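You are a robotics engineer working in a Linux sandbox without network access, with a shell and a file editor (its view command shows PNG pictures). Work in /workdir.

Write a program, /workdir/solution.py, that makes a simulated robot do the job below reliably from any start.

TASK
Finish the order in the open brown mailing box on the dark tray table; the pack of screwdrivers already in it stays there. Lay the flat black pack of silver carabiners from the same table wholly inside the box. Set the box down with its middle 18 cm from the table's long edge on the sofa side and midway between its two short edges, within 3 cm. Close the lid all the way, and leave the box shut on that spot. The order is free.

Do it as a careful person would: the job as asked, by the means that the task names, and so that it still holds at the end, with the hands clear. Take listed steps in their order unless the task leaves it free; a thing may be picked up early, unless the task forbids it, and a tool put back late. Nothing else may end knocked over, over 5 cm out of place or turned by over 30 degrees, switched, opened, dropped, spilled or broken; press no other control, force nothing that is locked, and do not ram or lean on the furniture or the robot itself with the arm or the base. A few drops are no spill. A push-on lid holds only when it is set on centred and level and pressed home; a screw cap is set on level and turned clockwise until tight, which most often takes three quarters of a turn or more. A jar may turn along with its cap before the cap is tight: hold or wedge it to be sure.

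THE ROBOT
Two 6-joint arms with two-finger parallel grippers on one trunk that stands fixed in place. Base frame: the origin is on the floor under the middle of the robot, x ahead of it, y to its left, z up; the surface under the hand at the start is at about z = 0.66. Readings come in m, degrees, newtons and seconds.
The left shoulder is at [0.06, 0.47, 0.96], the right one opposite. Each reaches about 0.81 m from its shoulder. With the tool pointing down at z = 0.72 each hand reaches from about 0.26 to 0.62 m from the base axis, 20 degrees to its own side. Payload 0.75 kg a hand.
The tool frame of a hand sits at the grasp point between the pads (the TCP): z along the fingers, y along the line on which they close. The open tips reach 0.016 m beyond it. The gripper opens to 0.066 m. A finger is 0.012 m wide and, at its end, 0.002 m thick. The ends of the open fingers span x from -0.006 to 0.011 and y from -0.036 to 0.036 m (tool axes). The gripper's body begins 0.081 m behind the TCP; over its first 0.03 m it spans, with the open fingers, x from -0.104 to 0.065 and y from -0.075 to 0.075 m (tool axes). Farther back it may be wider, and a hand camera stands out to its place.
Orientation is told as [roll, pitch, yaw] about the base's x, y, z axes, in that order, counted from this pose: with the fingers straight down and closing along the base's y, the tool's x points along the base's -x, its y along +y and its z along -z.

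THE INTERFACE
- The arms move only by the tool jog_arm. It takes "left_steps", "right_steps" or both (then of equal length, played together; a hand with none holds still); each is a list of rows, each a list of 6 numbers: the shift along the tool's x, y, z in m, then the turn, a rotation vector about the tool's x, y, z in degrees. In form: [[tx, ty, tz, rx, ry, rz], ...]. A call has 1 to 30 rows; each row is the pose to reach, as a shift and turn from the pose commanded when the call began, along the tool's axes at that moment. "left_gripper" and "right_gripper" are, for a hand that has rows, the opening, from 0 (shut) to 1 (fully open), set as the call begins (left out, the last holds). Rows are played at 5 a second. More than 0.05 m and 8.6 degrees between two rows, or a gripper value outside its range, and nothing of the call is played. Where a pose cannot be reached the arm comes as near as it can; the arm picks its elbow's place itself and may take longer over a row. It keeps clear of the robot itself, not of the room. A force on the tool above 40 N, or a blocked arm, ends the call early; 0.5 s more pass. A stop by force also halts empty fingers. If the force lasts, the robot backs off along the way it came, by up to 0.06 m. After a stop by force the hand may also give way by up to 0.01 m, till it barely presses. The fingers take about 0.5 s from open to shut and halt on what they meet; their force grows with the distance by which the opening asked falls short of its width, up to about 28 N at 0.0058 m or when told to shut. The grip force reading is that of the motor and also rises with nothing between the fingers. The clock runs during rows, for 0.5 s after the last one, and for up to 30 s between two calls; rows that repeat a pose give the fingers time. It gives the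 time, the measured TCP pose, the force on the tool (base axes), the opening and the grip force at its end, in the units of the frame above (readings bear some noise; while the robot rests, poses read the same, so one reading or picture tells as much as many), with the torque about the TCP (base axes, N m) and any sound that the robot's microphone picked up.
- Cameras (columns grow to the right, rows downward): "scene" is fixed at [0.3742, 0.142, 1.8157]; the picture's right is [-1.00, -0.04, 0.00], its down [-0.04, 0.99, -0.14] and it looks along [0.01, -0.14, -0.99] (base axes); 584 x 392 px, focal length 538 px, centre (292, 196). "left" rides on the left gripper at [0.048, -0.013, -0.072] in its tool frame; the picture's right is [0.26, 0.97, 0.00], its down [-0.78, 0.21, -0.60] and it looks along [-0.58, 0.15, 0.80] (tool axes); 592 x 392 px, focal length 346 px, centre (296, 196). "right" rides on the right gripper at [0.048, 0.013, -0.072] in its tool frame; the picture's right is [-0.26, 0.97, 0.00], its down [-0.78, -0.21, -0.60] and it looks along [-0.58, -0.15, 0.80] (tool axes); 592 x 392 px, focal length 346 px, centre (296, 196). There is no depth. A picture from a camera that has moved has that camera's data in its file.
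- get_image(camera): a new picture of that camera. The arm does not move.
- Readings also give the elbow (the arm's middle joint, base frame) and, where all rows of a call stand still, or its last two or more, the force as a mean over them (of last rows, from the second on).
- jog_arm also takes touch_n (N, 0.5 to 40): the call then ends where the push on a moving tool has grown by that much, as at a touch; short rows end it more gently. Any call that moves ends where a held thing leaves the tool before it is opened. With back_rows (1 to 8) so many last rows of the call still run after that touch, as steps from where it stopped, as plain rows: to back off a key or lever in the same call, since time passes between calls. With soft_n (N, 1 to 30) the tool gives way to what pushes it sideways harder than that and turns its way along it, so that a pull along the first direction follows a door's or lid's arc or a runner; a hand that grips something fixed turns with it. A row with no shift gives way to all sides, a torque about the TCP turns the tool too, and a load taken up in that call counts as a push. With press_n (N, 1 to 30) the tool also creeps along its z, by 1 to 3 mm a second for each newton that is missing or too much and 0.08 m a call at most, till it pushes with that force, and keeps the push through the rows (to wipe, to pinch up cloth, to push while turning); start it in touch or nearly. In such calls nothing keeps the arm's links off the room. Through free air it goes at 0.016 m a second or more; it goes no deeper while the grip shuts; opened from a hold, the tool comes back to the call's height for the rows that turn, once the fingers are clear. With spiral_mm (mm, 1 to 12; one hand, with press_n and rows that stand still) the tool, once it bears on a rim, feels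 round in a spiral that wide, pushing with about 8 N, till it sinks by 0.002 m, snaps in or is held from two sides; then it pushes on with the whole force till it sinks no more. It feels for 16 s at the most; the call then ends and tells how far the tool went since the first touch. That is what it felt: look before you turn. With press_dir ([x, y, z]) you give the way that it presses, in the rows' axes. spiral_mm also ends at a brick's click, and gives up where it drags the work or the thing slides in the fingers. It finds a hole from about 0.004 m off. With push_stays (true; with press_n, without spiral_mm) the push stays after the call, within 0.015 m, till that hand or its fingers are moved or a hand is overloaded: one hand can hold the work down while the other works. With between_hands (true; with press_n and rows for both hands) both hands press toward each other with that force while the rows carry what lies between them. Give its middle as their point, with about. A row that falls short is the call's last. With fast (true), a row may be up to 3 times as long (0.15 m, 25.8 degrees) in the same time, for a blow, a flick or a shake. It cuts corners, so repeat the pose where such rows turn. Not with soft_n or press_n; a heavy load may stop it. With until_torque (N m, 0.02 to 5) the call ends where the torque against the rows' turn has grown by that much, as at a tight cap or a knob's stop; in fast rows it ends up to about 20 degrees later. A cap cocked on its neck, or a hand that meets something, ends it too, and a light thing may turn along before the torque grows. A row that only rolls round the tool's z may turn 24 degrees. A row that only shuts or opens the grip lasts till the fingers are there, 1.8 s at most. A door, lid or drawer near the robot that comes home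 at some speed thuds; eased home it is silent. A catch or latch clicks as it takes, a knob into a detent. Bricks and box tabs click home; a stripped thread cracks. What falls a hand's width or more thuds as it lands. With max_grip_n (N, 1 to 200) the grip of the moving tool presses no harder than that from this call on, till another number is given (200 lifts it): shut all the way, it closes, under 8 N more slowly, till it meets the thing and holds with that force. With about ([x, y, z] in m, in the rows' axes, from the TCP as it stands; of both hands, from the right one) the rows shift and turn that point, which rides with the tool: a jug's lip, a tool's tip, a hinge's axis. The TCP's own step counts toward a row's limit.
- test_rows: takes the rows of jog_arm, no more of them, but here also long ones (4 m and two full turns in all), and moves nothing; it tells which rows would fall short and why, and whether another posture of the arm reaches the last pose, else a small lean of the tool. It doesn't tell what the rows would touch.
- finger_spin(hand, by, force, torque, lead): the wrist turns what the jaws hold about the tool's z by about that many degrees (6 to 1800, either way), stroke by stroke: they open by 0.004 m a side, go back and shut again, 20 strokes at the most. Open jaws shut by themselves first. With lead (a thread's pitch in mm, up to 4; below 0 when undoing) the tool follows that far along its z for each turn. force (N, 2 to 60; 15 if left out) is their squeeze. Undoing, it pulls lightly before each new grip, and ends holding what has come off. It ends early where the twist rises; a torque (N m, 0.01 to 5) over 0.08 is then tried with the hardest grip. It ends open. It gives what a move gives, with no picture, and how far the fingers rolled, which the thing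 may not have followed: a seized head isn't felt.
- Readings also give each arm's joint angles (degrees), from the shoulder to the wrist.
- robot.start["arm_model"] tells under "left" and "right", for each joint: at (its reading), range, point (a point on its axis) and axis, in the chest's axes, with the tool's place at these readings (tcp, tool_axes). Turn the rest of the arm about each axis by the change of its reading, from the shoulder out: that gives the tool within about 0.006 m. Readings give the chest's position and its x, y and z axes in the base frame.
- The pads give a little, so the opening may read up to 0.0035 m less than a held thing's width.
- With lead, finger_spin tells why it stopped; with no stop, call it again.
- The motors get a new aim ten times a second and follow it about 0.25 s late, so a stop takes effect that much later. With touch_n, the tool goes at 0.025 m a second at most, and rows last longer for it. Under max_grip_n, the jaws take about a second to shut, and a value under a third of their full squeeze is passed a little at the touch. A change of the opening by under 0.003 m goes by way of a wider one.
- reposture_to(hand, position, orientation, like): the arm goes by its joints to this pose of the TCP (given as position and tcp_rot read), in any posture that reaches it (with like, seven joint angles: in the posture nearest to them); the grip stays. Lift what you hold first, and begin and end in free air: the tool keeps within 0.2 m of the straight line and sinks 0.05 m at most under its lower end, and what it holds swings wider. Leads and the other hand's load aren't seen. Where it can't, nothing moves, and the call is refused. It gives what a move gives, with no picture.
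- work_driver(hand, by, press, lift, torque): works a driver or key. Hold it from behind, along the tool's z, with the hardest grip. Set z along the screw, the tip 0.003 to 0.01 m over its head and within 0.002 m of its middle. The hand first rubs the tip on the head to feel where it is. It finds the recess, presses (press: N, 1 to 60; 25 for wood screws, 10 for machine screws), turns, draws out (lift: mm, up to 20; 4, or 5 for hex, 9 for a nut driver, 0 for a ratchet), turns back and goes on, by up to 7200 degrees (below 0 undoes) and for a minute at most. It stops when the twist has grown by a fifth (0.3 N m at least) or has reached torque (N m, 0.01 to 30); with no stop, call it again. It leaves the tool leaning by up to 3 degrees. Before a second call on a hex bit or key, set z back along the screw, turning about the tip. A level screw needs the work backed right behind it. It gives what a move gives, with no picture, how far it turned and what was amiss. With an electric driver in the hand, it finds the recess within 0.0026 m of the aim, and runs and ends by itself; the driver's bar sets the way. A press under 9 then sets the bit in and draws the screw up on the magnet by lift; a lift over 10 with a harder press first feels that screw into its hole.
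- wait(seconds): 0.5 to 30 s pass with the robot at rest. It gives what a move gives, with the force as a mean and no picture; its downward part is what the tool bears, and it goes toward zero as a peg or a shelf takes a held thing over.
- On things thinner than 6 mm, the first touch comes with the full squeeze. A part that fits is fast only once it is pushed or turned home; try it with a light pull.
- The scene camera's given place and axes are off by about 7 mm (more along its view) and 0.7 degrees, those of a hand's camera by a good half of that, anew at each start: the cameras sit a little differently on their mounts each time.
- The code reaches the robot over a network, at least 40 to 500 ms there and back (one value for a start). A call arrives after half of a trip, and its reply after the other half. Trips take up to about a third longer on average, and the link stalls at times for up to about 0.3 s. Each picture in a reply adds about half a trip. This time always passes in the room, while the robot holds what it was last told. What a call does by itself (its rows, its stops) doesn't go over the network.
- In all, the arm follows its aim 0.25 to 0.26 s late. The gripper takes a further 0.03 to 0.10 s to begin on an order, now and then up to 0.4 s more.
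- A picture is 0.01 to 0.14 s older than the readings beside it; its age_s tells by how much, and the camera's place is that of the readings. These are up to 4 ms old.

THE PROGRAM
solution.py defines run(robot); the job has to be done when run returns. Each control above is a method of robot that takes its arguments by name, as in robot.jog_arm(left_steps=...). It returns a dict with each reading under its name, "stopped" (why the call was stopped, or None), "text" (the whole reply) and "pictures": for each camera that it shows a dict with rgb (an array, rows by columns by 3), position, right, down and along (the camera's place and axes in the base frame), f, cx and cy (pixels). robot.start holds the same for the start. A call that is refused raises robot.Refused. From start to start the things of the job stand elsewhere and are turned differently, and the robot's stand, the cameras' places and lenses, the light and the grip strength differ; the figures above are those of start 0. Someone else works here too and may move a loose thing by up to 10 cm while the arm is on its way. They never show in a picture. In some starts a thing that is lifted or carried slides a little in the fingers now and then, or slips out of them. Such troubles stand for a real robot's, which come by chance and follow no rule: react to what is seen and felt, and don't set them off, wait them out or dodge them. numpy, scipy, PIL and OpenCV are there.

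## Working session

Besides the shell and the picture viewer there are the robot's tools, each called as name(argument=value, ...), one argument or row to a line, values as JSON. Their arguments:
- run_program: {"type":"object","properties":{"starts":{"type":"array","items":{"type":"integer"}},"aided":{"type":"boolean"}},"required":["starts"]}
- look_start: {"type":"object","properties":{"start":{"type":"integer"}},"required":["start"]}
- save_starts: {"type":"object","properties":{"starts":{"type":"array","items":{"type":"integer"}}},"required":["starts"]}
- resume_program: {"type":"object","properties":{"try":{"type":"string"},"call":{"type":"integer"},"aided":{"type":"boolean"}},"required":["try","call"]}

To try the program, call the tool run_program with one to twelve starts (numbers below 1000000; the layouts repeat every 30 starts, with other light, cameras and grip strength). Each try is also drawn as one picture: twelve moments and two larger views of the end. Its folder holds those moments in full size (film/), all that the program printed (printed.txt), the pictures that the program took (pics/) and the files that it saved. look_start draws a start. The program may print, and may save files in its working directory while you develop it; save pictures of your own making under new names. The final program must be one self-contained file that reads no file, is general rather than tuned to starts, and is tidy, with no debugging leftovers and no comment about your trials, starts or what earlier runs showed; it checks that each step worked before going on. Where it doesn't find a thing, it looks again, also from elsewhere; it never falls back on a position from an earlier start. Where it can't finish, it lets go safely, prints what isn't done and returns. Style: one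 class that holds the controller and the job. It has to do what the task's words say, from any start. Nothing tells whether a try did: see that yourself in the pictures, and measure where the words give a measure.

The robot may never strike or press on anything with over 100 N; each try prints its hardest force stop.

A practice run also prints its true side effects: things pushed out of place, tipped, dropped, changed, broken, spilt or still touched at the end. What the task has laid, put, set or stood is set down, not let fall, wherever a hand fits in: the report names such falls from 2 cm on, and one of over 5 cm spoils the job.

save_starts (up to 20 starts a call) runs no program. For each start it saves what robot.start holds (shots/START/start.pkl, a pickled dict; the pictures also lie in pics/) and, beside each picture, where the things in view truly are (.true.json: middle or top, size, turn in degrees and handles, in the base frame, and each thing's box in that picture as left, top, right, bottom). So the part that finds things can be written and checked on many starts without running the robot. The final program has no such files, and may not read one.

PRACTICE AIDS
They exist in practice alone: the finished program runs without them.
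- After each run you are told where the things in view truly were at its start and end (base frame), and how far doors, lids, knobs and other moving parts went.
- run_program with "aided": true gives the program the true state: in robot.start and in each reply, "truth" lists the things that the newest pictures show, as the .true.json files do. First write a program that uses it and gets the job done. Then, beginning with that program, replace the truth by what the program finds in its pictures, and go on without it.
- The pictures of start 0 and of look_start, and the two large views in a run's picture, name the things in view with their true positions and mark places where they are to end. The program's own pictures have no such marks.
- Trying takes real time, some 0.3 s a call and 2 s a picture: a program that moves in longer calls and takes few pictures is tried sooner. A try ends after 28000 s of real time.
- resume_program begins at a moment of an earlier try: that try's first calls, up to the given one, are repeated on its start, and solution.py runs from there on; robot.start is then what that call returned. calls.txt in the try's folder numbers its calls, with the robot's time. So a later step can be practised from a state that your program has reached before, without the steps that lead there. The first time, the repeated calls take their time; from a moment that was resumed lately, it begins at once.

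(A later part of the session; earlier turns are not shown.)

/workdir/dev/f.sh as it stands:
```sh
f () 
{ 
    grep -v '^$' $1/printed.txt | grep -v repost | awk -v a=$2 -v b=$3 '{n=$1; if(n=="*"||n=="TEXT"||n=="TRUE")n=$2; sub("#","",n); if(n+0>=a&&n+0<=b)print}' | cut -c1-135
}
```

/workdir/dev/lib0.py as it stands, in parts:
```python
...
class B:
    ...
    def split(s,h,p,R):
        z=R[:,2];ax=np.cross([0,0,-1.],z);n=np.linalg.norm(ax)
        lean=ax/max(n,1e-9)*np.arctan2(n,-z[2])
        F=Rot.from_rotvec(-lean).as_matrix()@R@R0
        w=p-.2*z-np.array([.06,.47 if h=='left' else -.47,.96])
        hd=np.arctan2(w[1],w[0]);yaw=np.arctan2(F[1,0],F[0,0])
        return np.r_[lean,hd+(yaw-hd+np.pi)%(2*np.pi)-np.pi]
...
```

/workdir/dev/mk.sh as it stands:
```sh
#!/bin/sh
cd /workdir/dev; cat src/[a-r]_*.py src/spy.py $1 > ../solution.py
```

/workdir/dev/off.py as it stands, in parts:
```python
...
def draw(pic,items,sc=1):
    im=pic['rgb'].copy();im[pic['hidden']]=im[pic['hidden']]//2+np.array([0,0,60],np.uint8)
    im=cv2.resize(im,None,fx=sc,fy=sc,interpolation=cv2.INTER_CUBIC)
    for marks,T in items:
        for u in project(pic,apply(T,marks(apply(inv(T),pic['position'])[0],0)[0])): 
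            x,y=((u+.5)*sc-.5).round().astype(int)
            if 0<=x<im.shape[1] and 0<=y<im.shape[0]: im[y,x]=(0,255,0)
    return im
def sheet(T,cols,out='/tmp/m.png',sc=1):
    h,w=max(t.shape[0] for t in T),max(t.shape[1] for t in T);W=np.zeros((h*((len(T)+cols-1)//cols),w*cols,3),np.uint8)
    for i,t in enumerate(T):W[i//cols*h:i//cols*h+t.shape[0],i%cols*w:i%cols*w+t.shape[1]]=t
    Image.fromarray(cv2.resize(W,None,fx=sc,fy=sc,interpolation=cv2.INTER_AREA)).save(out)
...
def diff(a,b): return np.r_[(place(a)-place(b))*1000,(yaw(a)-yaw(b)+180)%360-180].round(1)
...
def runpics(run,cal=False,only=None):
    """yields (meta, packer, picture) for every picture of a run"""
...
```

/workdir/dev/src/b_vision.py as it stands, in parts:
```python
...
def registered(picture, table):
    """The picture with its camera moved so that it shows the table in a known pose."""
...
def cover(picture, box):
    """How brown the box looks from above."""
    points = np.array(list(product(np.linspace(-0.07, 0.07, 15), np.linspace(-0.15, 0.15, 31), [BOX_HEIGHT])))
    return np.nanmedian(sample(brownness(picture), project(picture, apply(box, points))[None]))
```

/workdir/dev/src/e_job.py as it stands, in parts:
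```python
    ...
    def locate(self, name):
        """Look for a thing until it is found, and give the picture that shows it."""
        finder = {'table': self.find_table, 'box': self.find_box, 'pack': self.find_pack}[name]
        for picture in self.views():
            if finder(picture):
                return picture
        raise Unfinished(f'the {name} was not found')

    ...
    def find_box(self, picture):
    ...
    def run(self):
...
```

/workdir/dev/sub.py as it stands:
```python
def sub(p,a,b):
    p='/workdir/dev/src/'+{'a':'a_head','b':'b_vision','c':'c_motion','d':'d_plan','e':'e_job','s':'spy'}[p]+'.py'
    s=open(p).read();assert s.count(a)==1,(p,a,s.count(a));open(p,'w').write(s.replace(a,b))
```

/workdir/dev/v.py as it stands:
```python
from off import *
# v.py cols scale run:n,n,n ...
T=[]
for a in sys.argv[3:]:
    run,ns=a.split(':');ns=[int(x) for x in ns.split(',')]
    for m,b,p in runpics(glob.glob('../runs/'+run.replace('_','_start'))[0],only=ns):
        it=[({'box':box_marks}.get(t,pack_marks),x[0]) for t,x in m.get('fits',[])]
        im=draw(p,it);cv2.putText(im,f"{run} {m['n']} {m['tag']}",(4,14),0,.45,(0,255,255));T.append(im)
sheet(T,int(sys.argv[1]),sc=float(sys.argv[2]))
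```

run_program(
  starts=[105,106,107,108,109,110,111,112,113,114,115,116],
)

```text
start 105: the program ran to its end; ended at 211 s after 82 calls; force stops 0; side effects: none; picture: runs/031_start105/film.png
truly, at the start (base frame, m): carabiner pack middle [0.296, -0.099, 0.667], turned -176.0 degrees; mailing box middle [0.488, 0.005, 0.704], turned -90.0 degrees; tray table top [0.407, 0.0, 0.66], turned -90.0 degrees; mailing box lid middle [0.598, 0.005, 0.855], turned to 100.0 degrees (shut 0.0, open 100.0); screwdriver pack middle [0.486, 0.005, 0.678], turned 0.0 degrees
truly, at the end (base frame, m): mailing box middle [0.42, 0.006, 0.704], turned -90.0 degrees; mailing box lid middle [0.405, 0.006, 0.748], turned to -0.0 degrees (shut 0.0, open 100.0)
truly, parts that move: mailing box lid turns from 0 (shut) to 100 (open) degrees: 100 at the start, -0 to 100 on the way, -0 at the end

start 106: the program ran to its end; ended at 232 s after 81 calls; force stops 0; side effects: none; picture: runs/031_start106/film.png
truly, at the start (base frame, m): carabiner pack middle [0.307, -0.108, 0.667], turned -3.0 degrees; mailing box middle [0.529, 0.06, 0.704], turned -90.0 degrees; tray table top [0.407, 0.05, 0.66], turned -90.0 degrees; mailing box lid middle [0.639, 0.06, 0.855], turned to 100.0 degrees (shut 0.0, open 100.0)
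truly, at the end (base frame, m): carabiner pack middle [0.432, 0.0, 0.699], turned 3.0 degrees; mailing box middle [0.429, 0.06, 0.704], turned -87.0 degrees; tray table top [0.407, 0.05, 0.66], turned -90.0 degrees; mailing box lid middle [0.414, 0.059, 0.748], turned to -0.0 degrees (shut 0.0, open 100.0)
truly, parts that move: mailing box lid turns from 0 (shut) to 100 (open) degrees: 100 at the start, -0 to 100 on the way, -0 at the end

start 107: the program ran to its end; ended at 244 s after 88 calls; force stops 0; side effects: none; picture: runs/031_start107/film.png
truly, at the start (base frame, m): carabiner pack middle [0.314, -0.015, 0.667], turned -179.0 degrees; mailing box middle [0.505, 0.037, 0.704], turned -90.0 degrees; tray table top [0.407, 0.05, 0.66], turned -90.0 degrees; mailing box lid middle [0.615, 0.037, 0.855], turned to 100.0 degrees (shut 0.0, open 100.0)
truly, at the end (base frame, m): mailing box middle [0.421, 0.052, 0.704], turned -91.0 degrees; mailing box lid middle [0.406, 0.052, 0.748], turned to -0.0 degrees (shut 0.0, open 100.0)
truly, parts that move: mailing box lid turns from 0 (shut) to 100 (open) degrees: 100 at the start, -0 to 100 on the way, -0 at the end

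start 108: the program ran to its end; ended at 331 s after 120 calls; force stops 0; side effects: none; picture: runs/031_start108/film.png
truly, at the start (base frame, m): carabiner pack middle [0.334, -0.003, 0.667], turned -162.0 degrees; mailing box middle [0.577, 0.065, 0.704], turned -90.0 degrees; tray table top [0.457, 0.05, 0.66], turned -90.0 degrees; mailing box lid middle [0.687, 0.065, 0.855], turned to 100.0 degrees (shut 0.0, open 100.0)
truly, at the end (base frame, m): mailing box middle [0.488, 0.058, 0.704], turned -93.0 degrees; mailing box lid middle [0.473, 0.058, 0.748], turned to -0.0 degrees (shut 0.0, open 100.0)
truly, parts that move: mailing box lid turns from 0 (shut) to 100 (open) degrees: 100 at the start, -0 to 100 on the way, -0 at the end

start 109: the program ran to its end; ended at 246 s after 90 calls; force stops 0; side effects: none; picture: runs/031_start109/film.png
truly, at the start (base frame, m): carabiner pack middle [0.34, -0.03, 0.667], turned 0.0 degrees; mailing box middle [0.536, 0.06, 0.704], turned -90.0 degrees; tray table top [0.457, 0.05, 0.66], turned -90.0 degrees; mailing box lid middle [0.646, 0.06, 0.855], turned to 100.0 degrees (shut 0.0, open 100.0); screwdriver pack middle [0.534, 0.06, 0.678], turned 0.0 degrees
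truly, at the end (base frame, m): carabiner pack middle [0.49, -0.008, 0.699], turned 5.0 degrees; mailing box middle [0.485, 0.052, 0.704], turned -85.0 degrees; tray table top [0.457, 0.05, 0.66], turned -90.0 degrees; mailing box lid middle [0.47, 0.05, 0.748], turned to -0.0 degrees (shut 0.0, open 100.0)
truly, parts that move: mailing box lid turns from 0 (shut) to 100 (open) degrees: 100 at the start, -0 to 100 on the way, -0 at the end

start 110: the program ran to its end; ended at 223 s after 82 calls; force stops 0; side effects: none; picture: runs/031_start110/film.png
truly, at the start (base frame, m): carabiner pack middle [0.28, -0.091, 0.667], turned 168.0 degrees; mailing box middle [0.507, -0.061, 0.704], turned -90.0 degrees; tray table top [0.407, -0.05, 0.66], turned -90.0 degrees; mailing box lid middle [0.617, -0.061, 0.855], turned to 100.0 degrees (shut 0.0, open 100.0)
truly, at the end (base frame, m): mailing box middle [0.425, -0.051, 0.704], turned -83.0 degrees; mailing box lid middle [0.41, -0.053, 0.748], turned to -0.0 degrees (shut 0.0, open 100.0)
truly, parts that move: mailing box lid turns from 0 (shut) to 100 (open) degrees: 100 at the start, -0 to 100 on the way, -0 at the end

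start 111: the program ran to its end; ended at 209 s after 81 calls; force stops 0; side effects: none; picture: runs/031_start111/film.png
truly, at the start (base frame, m): carabiner pack middle [0.281, -0.119, 0.667], turned 168.0 degrees; mailing box middle [0.497, -0.004, 0.704], turned -90.0 degrees; tray table top [0.407, 0.0, 0.66], turned -90.0 degrees; mailing box lid middle [0.607, -0.004, 0.855], turned to 100.0 degrees (shut 0.0, open 100.0); screwdriver pack middle [0.495, -0.004, 0.678], turned 0.0 degrees
truly, at the end (base frame, m): mailing box middle [0.426, -0.009, 0.704], turned -94.0 degrees; mailing box lid middle [0.411, -0.008, 0.748], turned to -0.0 degrees (shut 0.0, open 100.0)
truly, parts that move: mailing box lid turns from 0 (shut) to 100 (open) degrees: 100 at the start, -0 to 100 on the way, -0 at the end

start 112: the program ran to its end; ended at 262 s after 81 calls; force stops 0; side effects: none; picture: runs/031_start112/film.png
truly, at the start (base frame, m): carabiner pack middle [0.303, -0.116, 0.667], turned -106.0 degrees; mailing box middle [0.536, -0.038, 0.704], turned -90.0 degrees; tray table top [0.407, -0.05, 0.66], turned -90.0 degrees; mailing box lid middle [0.646, -0.038, 0.855], turned to 100.0 degrees (shut 0.0, open 100.0)
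truly, at the end (base frame, m): mailing box middle [0.427, -0.041, 0.704], turned -92.0 degrees; mailing box lid middle [0.412, -0.04, 0.748], turned to -0.0 degrees (shut 0.0, open 100.0)
truly, parts that move: mailing box lid turns from 0 (shut) to 100 (open) degrees: 100 at the start, -0 to 100 on the way, -0 at the end

start 113: the program ran to its end; ended at 374 s after 125 calls; force stops 0; side effects: none; picture: runs/031_start113/film.png
truly, at the start (base frame, m): carabiner pack middle [0.264, -0.093, 0.667], turned 179.0 degrees; mailing box middle [0.498, 0.012, 0.704], turned -90.0 degrees; tray table top [0.407, 0.0, 0.66], turned -90.0 degrees; mailing box lid middle [0.608, 0.012, 0.855], turned to 100.0 degrees (shut 0.0, open 100.0)
truly, at the end (base frame, m): mailing box middle [0.434, -0.002, 0.704], turned -88.0 degrees; mailing box lid middle [0.419, -0.002, 0.748], turned to -0.0 degrees (shut 0.0, open 100.0)
truly, parts that move: mailing box lid turns from 0 (shut) to 100 (open) degrees: 100 at the start, -0 to 100 on the way, -0 at the end

start 114: the program ran to its end; ended at 248 s after 91 calls; force stops 0; side effects: none; picture: runs/031_start114/film.png
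truly, at the start (base frame, m): carabiner pack middle [0.284, -0.096, 0.667], turned 86.0 degrees; mailing box middle [0.538, -0.02, 0.704], turned -90.0 degrees; tray table top [0.407, 0.0, 0.66], turned -90.0 degrees; mailing box lid middle [0.648, -0.02, 0.855], turned to 100.0 degrees (shut 0.0, open 100.0); screwdriver pack middle [0.536, -0.02, 0.678], turned 0.0 degrees
truly, at the end (base frame, m): mailing box middle [0.425, -0.004, 0.704], turned -92.0 degrees; mailing box lid middle [0.411, -0.003, 0.748], turned to -0.0 degrees (shut 0.0, open 100.0)
truly, parts that move: mailing box lid turns from 0 (shut) to 100 (open) degrees: 100 at the start, -0 to 100 on the way, -0 at the end

start 115: the program ran to its end; ended at 241 s after 92 calls; force stops 0; side effects: none; picture: runs/031_start115/film.png
truly, at the start (base frame, m): carabiner pack middle [0.273, -0.117, 0.667], turned 10.0 degrees; mailing box middle [0.496, 0.017, 0.704], turned -90.0 degrees; tray table top [0.407, 0.0, 0.66], turned -90.0 degrees; mailing box lid middle [0.606, 0.017, 0.855], turned to 100.0 degrees (shut 0.0, open 100.0); screwdriver pack middle [0.494, 0.017, 0.678], turned 0.0 degrees
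truly, at the end (base frame, m): carabiner pack middle [0.426, -0.063, 0.699], turned -2.0 degrees; mailing box middle [0.421, -0.003, 0.704], turned -92.0 degrees; mailing box lid middle [0.407, -0.003, 0.748], turned to -0.0 degrees (shut 0.0, open 100.0)
truly, parts that move: mailing box lid turns from 0 (shut) to 100 (open) degrees: 100 at the start, -0 to 100 on the way, -0 at the end

start 116: the program ran to its end; ended at 291 s after 107 calls; force stops 0; side effects: none; picture: runs/031_start116/film.png
truly, at the start (base frame, m): carabiner pack middle [0.3, -0.056, 0.667], turned -3.0 degrees; mailing box middle [0.503, -0.015, 0.704], turned -90.0 degrees; tray table top [0.407, 0.0, 0.66], turned -90.0 degrees; mailing box lid middle [0.613, -0.015, 0.855], turned to 100.0 degrees (shut 0.0, open 100.0)
truly, at the end (base frame, m): carabiner pack middle [0.422, -0.061, 0.699], turned -1.0 degrees; mailing box middle [0.417, 0.0, 0.704], turned -91.0 degrees; tray table top [0.407, 0.0, 0.66], turned -90.0 degrees; mailing box lid middle [0.402, 0.0, 0.748], turned to -0.0 degrees (shut 0.0, open 100.0)
truly, parts that move: mailing box lid turns from 0 (shut) to 100 (open) degrees: 100 at the start, -0 to 100 on the way, -0 at the end
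```

```bash
cd /workdir/dev; python3 s.py 031; ls ../runs/031_start105
```

```text
105 drag9:r1 o7 lay27:r o8 a Xl-63 lid p98 p93 | b0.55 p0.38 s0.48
106 drag9:l2 o9 lay28:l o22 a a Xl-108 lid p93 p90 | b0.44 p0.35 s0.49
107 drag9:r1 o4 lay27:r o6 a Xl-84 Yr+12 lid p93 p91 | b0.46 p0.59 s0.37
108 drag10:r1 o16 lay28:r Yl-140 lay39:r o8 a Yr+106 Xl-104 Yl-14 Yr+19 lid p93 p91 | b0.56 p0.35 s0.46
109 drag9:l1 o10 lay26:l o18 a a Xl-65 Yl-18 lid p97 p89 | b0.47 p0.49 s0.50
110 drag9:r1 o3 lay28:r o16 a a Xr-85 lid p97 p94 | b0.60 p0.62 s0.49
111 drag9:r1 o7 lay25:r o10 a Xr-73 lid p96 p93 | b0.59 p0.55 s0.44
112 drag9:r1 o18 lay27:r o28 a a Xr-114 lid p91 p89 | b0.48 p0.55 s0.38
113 drag9:r1 o30 drag24:r3 o30 lay41:r o33 a a Xr-72 Yl-11 Yr+24 Yr+21 lid p97 !119 thud p91 | b0.55 p0.47 s0.34
114 drag9:r1 o6 lay25:r o25 a a Xr-112 Yr+19 lid p95 p91 | b0.55 p0.31 s0.51
115 drag9:l4 o2 lay26:l o7 a a Xl-74 Yl-14 lid p97 p92 | b0.39 p0.59 s0.47
116 drag9:l1 drag21:l3 o5 lay39:l o14 a a Xr-77 Yr+15 lid p94 p89 | b0.56 p0.68 s0.35
calls.txt
film
film.png
log.pkl
pics
printed.txt
solution.py
```

```bash
cd /workdir/runs; for s in 115 106 107 114 113; do echo $s $(grep -h '^\* [0-9]* \(box\|pack\|lid\|table\)' 031_start$s/printed.txt | tr -d '[]' | awk '{printf "%s%s:%s ",substr($3,1,1),$2,$9}'); done; . ../dev/f.sh; f 031_start113 60 125 | grep -v '^  #'
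```

```text
115 t7:0.548 b8:0.540 p9:0.645 b25:0.543 p26:0.608 b30:0.543 b46:0.536 p47:0.595 b51:0.583 b58:0.539 b61:0.572 b67:0.535 b68:0.534 l68: b71:0.544 b77:0.385 b92:0.850
106 t7:0.553 b8:0.611 p9:0.348 b27:0.615 p28:0.586 b32:0.616 b48:0.643 p49:0.642 b52:0.452 b58:0.622 b59:0.623 l59: b62:0.618 b68:0.440 b81:0.574
107 t7:0.629 b8:0.578 p9:0.660 b26:0.578 p27:0.614 b31:0.578 b45:0.594 p46:0.591 b50:0.581 b56:0.643 b59:0.652 b65:0.641 b66:0.642 l66: b69:0.642 b75:0.461 b88:0.899
114 t7:0.524 b8:0.796 p9:0.662 b24:0.792 p25:0.306 b29:0.791 b45:0.820 p46:0.631 b50:0.778 b57:0.786 b60:0.815 b66:0.773 b67:0.773 l67: b70:0.774 b76:0.547 b91:0.847
113 t7:0.509 b8:0.779 p9:0.542 b23:0.779 p24:0.542 b40:0.778 p41:0.471 b45:0.778 b61:0.793 p62:0.566 b66:0.806 b73:0.872 b76:0.873 b82:0.885 b85:0.912 b91:0.884 b94:0.912 b100:0.869 b101:0.869 l101: b104:0.872 b110:0.552 b125:0.943
* 61 box [0.500 -0.007 0.660 y1 t0] 0.793 1.000 
* 62 pack [0.500 0.048 0.676 y180 t10] 0.566 1.000 
* 62 error [-0.0719 -0.0137] 
* 62 shove 0.325 right 0 -0.072 
* 66 box [0.500 -0.007 0.660 y1 t0] 0.806 0.637 
* 73 box [0.437 -0.010 0.660 y1 t0] 0.872 1.000 
* 73 error [-0.0087 -0.0107] 
* 73 shove 0.041 left 1 -0.011 
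* 76 box [0.436 -0.011 0.660 y1 t0] 0.873 0.858 
* 82 box [0.435 -0.045 0.660 y1 t0] 0.885 1.000 
* 82 error [-0.0067  0.0242] 
* 82 shove 0.045 right 1 0.024 
* 85 box [0.435 -0.045 0.660 y1 t0] 0.912 0.848 
* 91 box [0.436 -0.042 0.660 y1 t0] 0.884 1.000 
* 91 error [-0.0075  0.0209] 
* 91 shove 0.044 right 1 0.021 
* 94 box [0.436 -0.042 0.660 y1 t0] 0.912 0.834 
* 100 box [0.435 -0.023 0.660 y3 t0] 0.869 1.000 
* 100 error [-0.0073  0.0017] 
* 101 box [0.435 -0.023 0.660 y3 t0] 0.869 1.000 
* 101 lid 0.818 left 
* 104 box [0.435 -0.023 0.660 y2 t0] 0.872 1.000 
* 110 box [0.433 -0.023 0.660 y2 t0] 0.552 1.000 
* 116 press 0.097 
  TEXT 119 ['heard: thud']
* 121 press 0.091 
* 125 box [0.435 -0.021 0.660 y3 t0] 0.943 1.000 
* 125 error [-0.0073  0.0002] 
```

```bash
cd /workdir/dev; cat off.py; python3 v.py 3 0.9 031_115:77 031_106:68,52,9 031_114:25 031_113:110
```

```text
import glob,types,time,sys
from common import load,loadpic,Image,pickle,json
for f in sorted(glob.glob('/workdir/dev/src/[a-r]_*.py')):
    globals().setdefault('_s',[]).append(open(f).read())
exec(''.join(_s))
np.set_printoptions(precision=3,suppress=True,linewidth=200)
def draw(pic,items,sc=1):
    im=pic['rgb'].copy();im[pic['hidden']]=im[pic['hidden']]//2+np.array([0,0,60],np.uint8)
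    im=cv2.resize(im,None,fx=sc,fy=sc,interpolation=cv2.INTER_CUBIC)
    for marks,T in items:
        for u in project(pic,apply(T,marks(apply(inv(T),pic['position'])[0],0)[0])): 
            x,y=((u+.5)*sc-.5).round().astype(int)
            if 0<=x<im.shape[1] and 0<=y<im.shape[0]: im[y,x]=(0,255,0)
    return im
def sheet(T,cols,out='/tmp/m.png',sc=1):
    h,w=max(t.shape[0] for t in T),max(t.shape[1] for t in T);W=np.zeros((h*((len(T)+cols-1)//cols),w*cols,3),np.uint8)
    for i,t in enumerate(T):W[i//cols*h:i//cols*h+t.shape[0],i%cols*w:i%cols*w+t.shape[1]]=t
    Image.fromarray(cv2.resize(W,None,fx=sc,fy=sc,interpolation=cv2.INTER_AREA)).save(out)
def tpose(t,name):
    t=t[name]
    if name=='mailing box':return shift(*t['centre'][:2],.66)@turn(z=t['yaw']+90)
    if name=='tray table':return shift(*t['top'])@turn(z=t['yaw']+90)
    return shift(*t['centre'][:2],t['centre'][2]-.007)@turn(z=t['yaw'])
def diff(a,b): return np.r_[(place(a)-place(b))*1000,(yaw(a)-yaw(b)+180)%360-180].round(1)
_d0=load(0)[0]
def runpics(run,cal=False,only=None):
    """yields (meta, packer, picture) for every picture of a run"""
    _,P=pickle.load(open(run+'/log.pkl','rb'));F=[f for f in sorted(glob.glob(run+'/pics/*.png')) if '/000_' not in f]
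    s=int(run.split('start')[-1]);b=Packer(types.SimpleNamespace(start=_d0))
    if cal and 'mount' not in P[-1]:
        for h in HANDS:
            c=loadpic(run+f'/pics/000_{h}.png');c={k:c[k] for k in('position','right','down','along','f','cx','cy','rgb')}
            c0=_d0['pictures'][h];c.update({k:np.array(c0[k]) for k in('position','right','down','along')})
            b.mount[h],sc=b.calibrate(h,c)
    for m,f in zip(P,F):
        if only is not None and not (only(m) if callable(only) else m["n"] in only):continue
        b.state=m['state'];m['file']=f;m['layout']=load(s%30)[1];m['start']=s
        if 'mount' in m:b.mount=m['mount']
        c=loadpic(f);c={k:c[k] for k in('position','right','down','along','f','cx','cy','rgb')}
        yield m,b,b.annotate(m['cam'],c)
```

View /tmp/m.png

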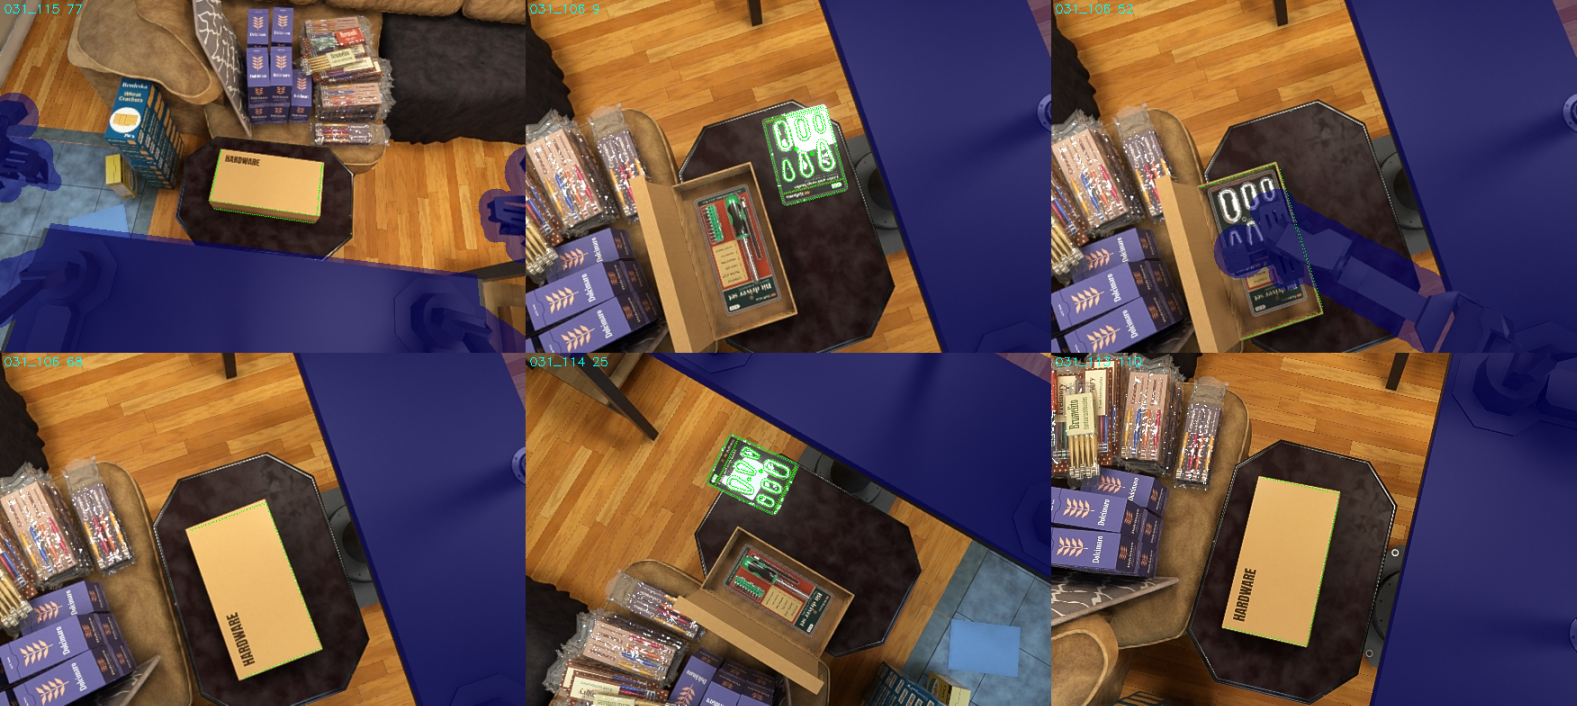

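```bash
cd /workdir/runs; grep -h '^\* [0-9]* pack' 02[3-9]*/printed.txt 03*/printed.txt | tr -d '[]' | awk '{print $9}' | sort -n | head -32 | tr '\n' ' '; cd ../dev; cat > /tmp/ed.py <<'EOF'
import sys; sys.path.insert(0,'/workdir/dev')
from sub import sub
sub('e','def locate(self, name):','def locate(self, name, **options):')
sub('e','if finder(picture):','if finder(picture, **options):')
sub('e','''    def find_box(self, picture):
        marks = box_marks if self.lid_open else shut_box_marks
''','''    def find_box(self, picture, marks=None):
        marks = marks or (box_marks if self.lid_open else shut_box_marks)
''')
sub('e','''if cover(self.locate('box'), self.box) > uncovered''','''if cover(self.locate('box', marks=wall_marks), self.box) > uncovered''')
EOF
python3 /tmp/ed.py; cat > j5.py <<'EOF'
class Alt(Dev):
    def find_pack(s,p):
        return p['camera']!='scene' and super().find_pack(p)
def experiment(r): Alt(r).run()
EOF
./mk.sh j5.py
cat > /tmp/t.py <<'EOF'
import sys; sys.path.insert(0,'/workdir/dev')
from off import *
import re
from multiprocessing import Pool
def job(d):
    L=open(d+'/printed.txt').read().split('\n');i=[k for k,l in enumerate(L) if re.match(r'\* \d+ press',l)]
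    if not i:return
    ns=[int(l.split()[1]) for l in L[:i[0]] if re.match(r'\* \d+ box',l)]
    P={m['n']:(m,b,p) for m,b,p in runpics(d,only=ns[-3:])}
    m,b,p=P[ns[-1]];o=[]
    b.box=m['box'];b.table=m['table'];b.note=lambda t,*a:o.append(a)
    b.find_box(p,wall_marks)
    return d[-12:],round(o[0][1],2),diff(o[0][0],m['box'])[[0,1,3]],round(cover(p,b.box)-cover(P[ns[-3]][2],m['box']),2)
for r in Pool(8).map(job,sorted(glob.glob('/workdir/runs/031_*')+glob.glob('/workdir/runs/02[45]_*'))):
    if r:print(*r)
EOF
python3 /tmp/t.py
```

```text
0.030 0.031 0.056 0.097 0.133 0.133 0.137 0.138 0.306 0.335 0.338 0.339 0.342 0.345 0.346 0.348 0.349 0.350 0.353 0.381 0.388 0.406 0.428 0.430 0.435 0.435 0.445 0.453 0.453 0.459 0.459 0.461 /024_start14 0.84 [-2.9  1.1  0.3] 1.36
/024_start16 0.77 [-2.2  1.  -0.6] 1.37
/024_start20 0.89 [-3.6  1.9 -0.2] 1.42
/024_start22 0.74 [ 0.5  1.6 -0.1] 1.11
/024_start25 0.64 [31.7  4.7 -0.3] 1.24
/024_start27 0.83 [-2.6  0.  -0.2] 1.37
/024_start29 0.98 [-2.6  1.   0.1] 1.36
/024_start43 0.76 [ 0.9 -2.   0.1] 1.28
/025_start11 0.78 [-5.2  2.9 -0.4] 1.3
/025_start15 0.86 [0.6 1.1 0. ] 1.15
/025_start21 0.96 [-2.   1.5 -0.2] 1.24
/025_start22 0.77 [ 0.6  1.  -0.1] 1.12
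/025_start23 0.97 [-2.4  1.9 -0.1] 1.19
/025_start24 0.86 [-4.1  2.2  0. ] 1.28
031_start105 0.89 [-3.6 -4.2  0.4] 1.24
031_start106 0.72 [-5.4  4.1 -0.2] 1.41
031_start107 0.73 [ 1.8  2.4 -0.4] 1.21
031_start108 0.87 [-4.7  1.4 -0. ] 1.29
031_start109 0.79 [-1.5 -2.9  0.3] 1.28
031_start110 0.95 [2.2 0.2 0.2] 1.18
031_start111 0.93 [ 0.6 -0.2  0.2] 1.13
031_start112 0.74 [1.5 0.9 0.2] 1.02
031_start113 0.88 [-3.9 -0.6  0.2] 1.24
031_start114 0.85 [-5.9  1.1 -0.1] 1.38
031_start115 0.69 [ 1.3  4.4 -0.2] 1.19
031_start116 0.91 [2.  0.5 0. ] 1.3
```

run_program(
  starts=[114,106,41,113],
  aided=true,
)

```text
start 114: the program ran to its end; ended at 266 s after 105 calls; force stops 0; side effects: none; picture: runs/032_start114/film.png
truly, at the start (base frame, m): carabiner pack middle [0.284, -0.096, 0.667], turned 86.0 degrees; mailing box middle [0.538, -0.02, 0.704], turned -90.0 degrees; tray table top [0.407, 0.0, 0.66], turned -90.0 degrees; mailing box lid middle [0.648, -0.02, 0.855], turned to 100.0 degrees (shut 0.0, open 100.0); screwdriver pack middle [0.536, -0.02, 0.678], turned 0.0 degrees
truly, at the end (base frame, m): mailing box middle [0.426, -0.003, 0.704], turned -92.0 degrees; mailing box lid middle [0.411, -0.002, 0.748], turned to -0.0 degrees (shut 0.0, open 100.0)
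truly, parts that move: mailing box lid turns from 0 (shut) to 100 (open) degrees: 100 at the start, -0 to 100 on the way, -0 at the end

start 106: the program ran to its end; ended at 519 s after 180 calls; force stops 0; side effects: none; picture: runs/032_start106/film.png
truly, at the start (base frame, m): carabiner pack middle [0.307, -0.108, 0.667], turned -3.0 degrees; mailing box middle [0.529, 0.06, 0.704], turned -90.0 degrees; tray table top [0.407, 0.05, 0.66], turned -90.0 degrees; mailing box lid middle [0.639, 0.06, 0.855], turned to 100.0 degrees (shut 0.0, open 100.0)
truly, at the end (base frame, m): carabiner pack middle [0.424, -0.005, 0.699], turned 4.0 degrees; mailing box middle [0.424, 0.055, 0.704], turned -87.0 degrees; tray table top [0.407, 0.05, 0.66], turned -90.0 degrees; mailing box lid middle [0.409, 0.054, 0.748], turned to -0.0 degrees (shut 0.0, open 100.0)
truly, parts that move: mailing box lid turns from 0 (shut) to 100 (open) degrees: 100 at the start, -0 to 100 on the way, -0 at the end

start 41: the program ran to its end; ended at 881 s after 299 calls; force stops 2, the hardest at 40 N; side effects: none; picture: runs/032_start41/film.png
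truly, at the start (base frame, m): carabiner pack middle [0.276, 0.165, 0.667], turned -132.0 degrees; mailing box middle [0.325, 0.407, 0.704], turned -45.0 degrees; tray table top [0.252, 0.323, 0.66], turned -45.0 degrees; mailing box lid middle [0.403, 0.485, 0.855], turned to 100.0 degrees (shut 0.0, open 100.0); tape measure card middle [0.548, -0.689, 0.806], turned -45.0 degrees; tape measure middle [0.514, -0.722, 0.822], turned -45.0 degrees; tape measure middle [0.656, -0.581, 0.822], turned -45.0 degrees; tape measure card middle [0.689, -0.548, 0.806], turned -45.0 degrees; screwdriver pack middle [0.324, 0.406, 0.678], turned 45.0 degrees
truly, at the end (base frame, m): carabiner pack middle [0.377, 0.064, 0.667], turned -142.0 degrees; mailing box middle [0.407, 0.346, 0.704], turned -48.0 degrees; tray table top [0.252, 0.323, 0.66], turned -45.0 degrees; mailing box lid middle [0.489, 0.42, 0.855], turned to 100.0 degrees (shut 0.0, open 100.0); blue-cord bungee jar middle [0.375, -0.862, 0.907], turned -45.0 degrees; strapped blue-cord bungee bundle middle [0.375, -0.862, 0.894], turned 43.0 degrees; tape measure middle [0.514, -0.722, 0.822], turned -45.0 degrees
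truly, parts that move: mailing box lid turns from 0 (shut) to 100 (open) degrees: 100 at the start, 100 to 100 on the way, 100 at the end

start 113: the program ran to its end; ended at 265 s after 73 calls; force stops 0; side effects: none; picture: runs/032_start113/film.png
truly, at the start (base frame, m): carabiner pack middle [0.264, -0.093, 0.667], turned 179.0 degrees; mailing box middle [0.498, 0.012, 0.704], turned -90.0 degrees; tray table top [0.407, 0.0, 0.66], turned -90.0 degrees; mailing box lid middle [0.608, 0.012, 0.855], turned to 100.0 degrees (shut 0.0, open 100.0)
truly, at the end (base frame, m): carabiner pack middle [0.278, 0.248, 0.667], turned 167.0 degrees; mailing box middle [0.498, 0.012, 0.704], turned -90.0 degrees; tray table top [0.407, 0.0, 0.66], turned -90.0 degrees; mailing box lid middle [0.608, 0.012, 0.855], turned to 100.0 degrees (shut 0.0, open 100.0)
truly, parts that move: mailing box lid turns from 0 (shut) to 100 (open) degrees: 100 at the start, 100 to 100 on the way, 100 at the end
```

```bash
cd /workdir/dev; python3 s.py 032; grep '^\* [0-9]* pack' ../runs/032*/printed.txt | cut -c17-21,33-
```

```text
41 drag16:l1 o5 lay38:l Yl-120 lay56:l Xl+20 lay74:l Yl+40 drag92:l1 o46 drag111:l3 drag126:l4 o33 !137FORCE drag150:l4 drag165:l6 drag180:l8 drag195:l9 drag210:l11 drag225:l12 o48 drag246:l14 drag261:l14 o43 !272FORCE drag285:l15 o30 <<Stopped: the pack would not go into the box. Not done: >> | b0.52 p0.07 s0.22
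106 drag13:l2 o12 drag37:l1 o37 drag58:l2 o29 drag82:l9 drag98:l2 lay113:l o21 a a pa(-3. -60. 32. y0 t 0 32. 45.) Xl-107 Yl-16 lid p93 p90 | b0.44 p0.11 s0.18
113 drag13:l1 o42 drag33:r2 drag46:l4 o41 <<Stopped: the pack was not found. Not done: lay the cara>> | b0.78 p0.10 s0.29
114 drag13:r1 o8 lay34:r o24 a a pa(-1. 61. 31. y180 t 11 8. 68.) Xr-113 Yr+17 lid !95 thud p93 p91 | b0.77 p0.45 s0.48
t106/:* 13 pack [0.313 -0.097 0.660 y-5 t0] 0.490 0.908 ERR [ 6. 11.  0.] yaw -1.9
t106/:* 34 pack [0.641 -0.155 0.705 y-7 t20] 0.126 1.000 ERR [ 347. -460.   45.] yaw 3.5
t106/:* 37 pack [0.297 0.284 0.640 y-10 t7] 0.557 0.889 ERR [  3. -21. -20.] yaw -0.2
t106/:* 55 pack [0.708 -0.221 0.709 y-1 t15] 0.162 0.845 ERR [ 414. -526.   49.] yaw 8.6
t106/:* 58 pack [0.297 0.286 0.636 y-10 t8] 0.555 0.882 ERR [  3. -19. -24.] yaw -0.2
t106/:* 79 pack [0.611 -0.151 0.672 y-4 t14] 0.119 1.000 ERR [ 310. -487.   12.] yaw 5.8
t106/:* 82 pack [0.310 0.336 0.704 y-10 t6] 0.592 0.901 ERR [ 9. -0. 44.] yaw -0.1
t106/:* 95 pack [0.570 0.010 0.653 y179 t3] 0.107 1.000 ERR [ 269. -326.   -7.] yaw -171.2
t106/:* 98 pack [0.296 0.293 0.723 y170 t10] 0.399 0.890 ERR [ -5. -43.  63.] yaw 179.6
t106/:* 110 pack [0.639 -0.156 0.705 y-7 t20] 0.139 1.000 ERR [ 338. -492.   45.] yaw 2.9
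t106/:* 113 pack [0.307 0.346 0.660 y-10 t0] 0.478 0.883 ERR [ 6. 10.  0.] yaw -0.2
t106/:* 139 pack [0.536 -0.006 0.704 y-2 t10] 0.464 0.985 ERR [10. -6. 12.] yaw -1.7
t113/:* 13 pack [0.282 -0.098 0.660 y2 t0] 0.367 0.634 ERR [18. -5.  0.] yaw -177.1
t113/:* 33 pack [0.282 -0.097 0.657 y3 t13] 0.493 0.633 ERR [18. -4. -3.] yaw -175.9
t113/:* 46 pack [0.284 -0.096 0.660 y2 t0] 0.422 0.558 ERR [20. -3.  0.] yaw -177.5
t113/:* 70 pack [0.525 -0.077 0.695 y-180 t4] 0.178 0.770 ERR [ 247. -325.   35.] yaw 13.2
t113/:* 73 pack [0.289 0.247 0.660 y173 t0] 0.105 0.908 ERR [11. -1.  0.] yaw 6.0
t114/:* 13 pack [0.287 -0.110 0.660 y86 t0] 0.603 0.893 ERR [  3. -14.   0.] yaw -0.2
t114/:* 34 pack [0.296 -0.279 0.660 y-174 t0] 0.453 0.977 ERR [  5. -17.   0.] yaw 0.5
t114/:* 60 pack [0.550 0.029 0.695 y-179 t13] 0.573 0.587 ERR [ 13. -12.   4.] yaw 1.4
t41/p* 13 pack [0.154 0.159 0.660 y56 t0] 0.193 0.519 ERR [-122.   -6.    0.] yaw -172.0
t41/p* 16 pack [0.284 0.169 0.660 y-133 t0] 0.525 0.978 ERR [8. 4. 0.] yaw -1.3
t41/p* 35 pack [0.218 0.105 0.660 y-168 t0] 0.158 0.533 ERR [-97.  31.   0.] yaw -2.8
t41/p* 38 pack [0.319 0.071 0.660 y-166 t0] 0.565 0.530 ERR [ 4. -3.  0.] yaw -1.0
t41/p* 53 pack [0.218 0.110 0.660 y-166 t0] 0.151 0.546 ERR [-97.  36.   0.] yaw -1.1
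t41/p* 56 pack [0.292 0.079 0.660 y-166 t0] 0.531 0.822 ERR [-23.   5.   0.] yaw -1.0
t41/p* 71 pack [0.197 0.101 0.660 y-165 t0] 0.133 0.652 ERR [-118.   27.    0.] yaw 0.1
t41/p* 74 pack [0.292 0.078 0.660 y-166 t0] 0.525 0.814 ERR [-23.   4.   0.] yaw -1.1
t41/p* 89 pack [0.222 0.107 0.660 y-165 t0] 0.170 0.536 ERR [-93.  33.   0.] yaw -0.3
t41/p* 92 pack [0.308 0.091 0.702 y-163 t4] 0.626 0.798 ERR [-7. 17. 42.] yaw 2.2
t41/p* 108 pack [0.216 0.105 0.660 y-170 t0] 0.160 0.551 ERR [-99.  31.   0.] yaw -4.7
t41/p* 111 pack [0.300 0.099 0.706 y-164 t7] 0.651 0.552 ERR [-15.  25.  46.] yaw 0.6
t41/p* 123 pack [0.219 0.111 0.660 y-165 t0] 0.158 0.526 ERR [-96.  37.   0.] yaw -0.4
t41/p* 126 pack [0.308 0.086 0.689 y-163 t3] 0.640 0.655 ERR [-7. 12. 29.] yaw 2.1
t41/p* 147 pack [0.279 0.029 0.660 y-127 t0] 0.075 0.609 ERR [-82. -71.   0.] yaw 10.7
t41/p* 150 pack [0.367 0.117 0.712 y-135 t9] 0.657 0.775 ERR [ 6. 17. 52.] yaw 3.1
t41/p* 162 pack [0.209 0.060 0.660 y-135 t0] 0.084 0.656 ERR [-152.  -40.    0.] yaw 3.4
t41/p* 165 pack [0.371 0.116 0.712 y-135 t10] 0.671 0.694 ERR [10. 16. 52.] yaw 3.4
t41/p* 177 pack [0.223 0.065 0.660 y34 t0] 0.088 0.567 ERR [-138.  -35.    0.] yaw 172.1
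t41/p* 180 pack [0.369 0.117 0.717 y-135 t12] 0.663 0.702 ERR [ 8. 17. 57.] yaw 3.0
t41/p* 192 pack [0.187 0.109 0.660 y-140 t0] 0.083 0.655 ERR [-174.    9.    0.] yaw -2.1
t41/p* 195 pack [0.369 0.111 0.703 y-135 t8] 0.655 0.765 ERR [ 8. 11. 43.] yaw 3.5
t41/p* 207 pack [0.173 0.216 0.660 y44 t0] 0.191 0.357 ERR [-188.  116.    0.] yaw -177.7
t41/p* 210 pack [0.371 0.116 0.714 y-135 t11] 0.671 0.694 ERR [10. 16. 54.] yaw 3.3
t41/p* 222 pack [0.284 0.055 0.660 y-125 t0] 0.109 0.529 ERR [-77. -45.   0.] yaw 13.2
t41/p* 225 pack [0.371 0.110 0.699 y-135 t9] 0.658 0.767 ERR [10. 10. 39.] yaw 3.2
t41/p* 243 pack [0.227 0.043 0.660 y52 t0] 0.101 0.592 ERR [-134.  -57.    0.] yaw -169.6
t41/p* 246 pack [0.368 0.113 0.704 y-135 t11] 0.671 0.704 ERR [ 7. 13. 44.] yaw 2.5
t41/p* 258 pack [0.231 0.042 0.660 y53 t0] 0.102 0.555 ERR [-130.  -58.    0.] yaw -169.4
t41/p* 261 pack [0.364 0.114 0.706 y-135 t7] 0.663 0.772 ERR [ 3. 14. 46.] yaw 2.8
t41/p* 282 pack [0.204 0.102 0.660 y-127 t0] 0.104 0.601 ERR [-160.   29.    0.] yaw 15.3
t41/p* 285 pack [0.368 0.081 0.691 y-138 t3] 0.647 0.758 ERR [ 4.  8. 31.] yaw 3.5
```

```bash
cd /workdir/dev; cat > /tmp/t.py <<'EOF'
import sys; sys.path.insert(0,'/workdir/dev')
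from off import *
T=[]
for d,ns in (('113',[13,73]),('106',[98]),('41',[16,150]),('114',[60])):
    for m,b,p in runpics('/workdir/runs/032_start'+d,only=ns):
        q=registered(p,m['table'])
        print(d,m['n'],(q['position']-p['position'])*1000,np.degrees(np.arccos(min(1,q['along']@p['along']))))
        T.append(draw(q,[(table_marks,m['table']),(pack_marks,m['fits'][0][1][0])]))
sheet(T,3,sc=.85)
EOF
python3 /tmp/t.py
```

```text
Traceback (most recent call last):
  File "/tmp/t.py", line 9, in <module>
    sheet(T,3,sc=.85)
    ~~~~~^^^^^^^^^^^^
  File "/workdir/dev/off.py", line 16, in sheet
    h,w=max(t.shape[0] for t in T),max(t.shape[1] for t in T);W=np.zeros((h*((len(T)+cols-1)//cols),w*cols,3),np.uint8)
        ~~~^^^^^^^^^^^^^^^^^^^^^^^
ValueError: max() iterable argument is empty
```

View /tmp/m.png

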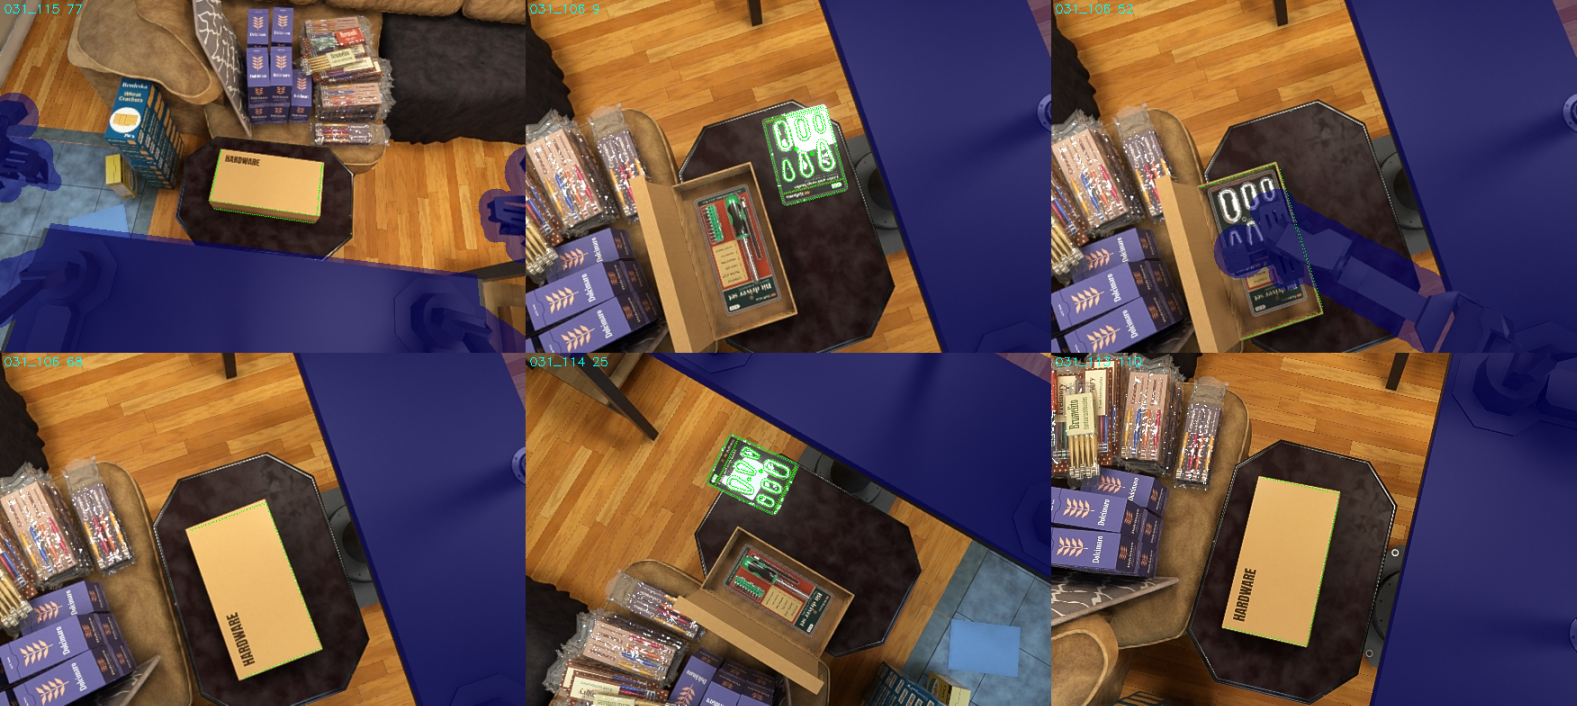

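```bash
cd /workdir/dev; sed -i 's/only=ns/only=[n-1 for n in ns]/' /tmp/t.py; python3 /tmp/t.py
```

```text
113 12 [  2.645 -87.839 -42.023] 5.7038121445920185
113 72 [184.03  243.144 -79.092] 24.228207585058115
106 97 [  5.783 -70.184  46.083] 4.570025891871503
41 15 [79.696 10.739 18.079] 5.903840397215864
41 149 [13.544 49.019 34.081] 3.0698727197006197
114 59 [ 37.038 -55.073  16.641] 2.480262253019025
```

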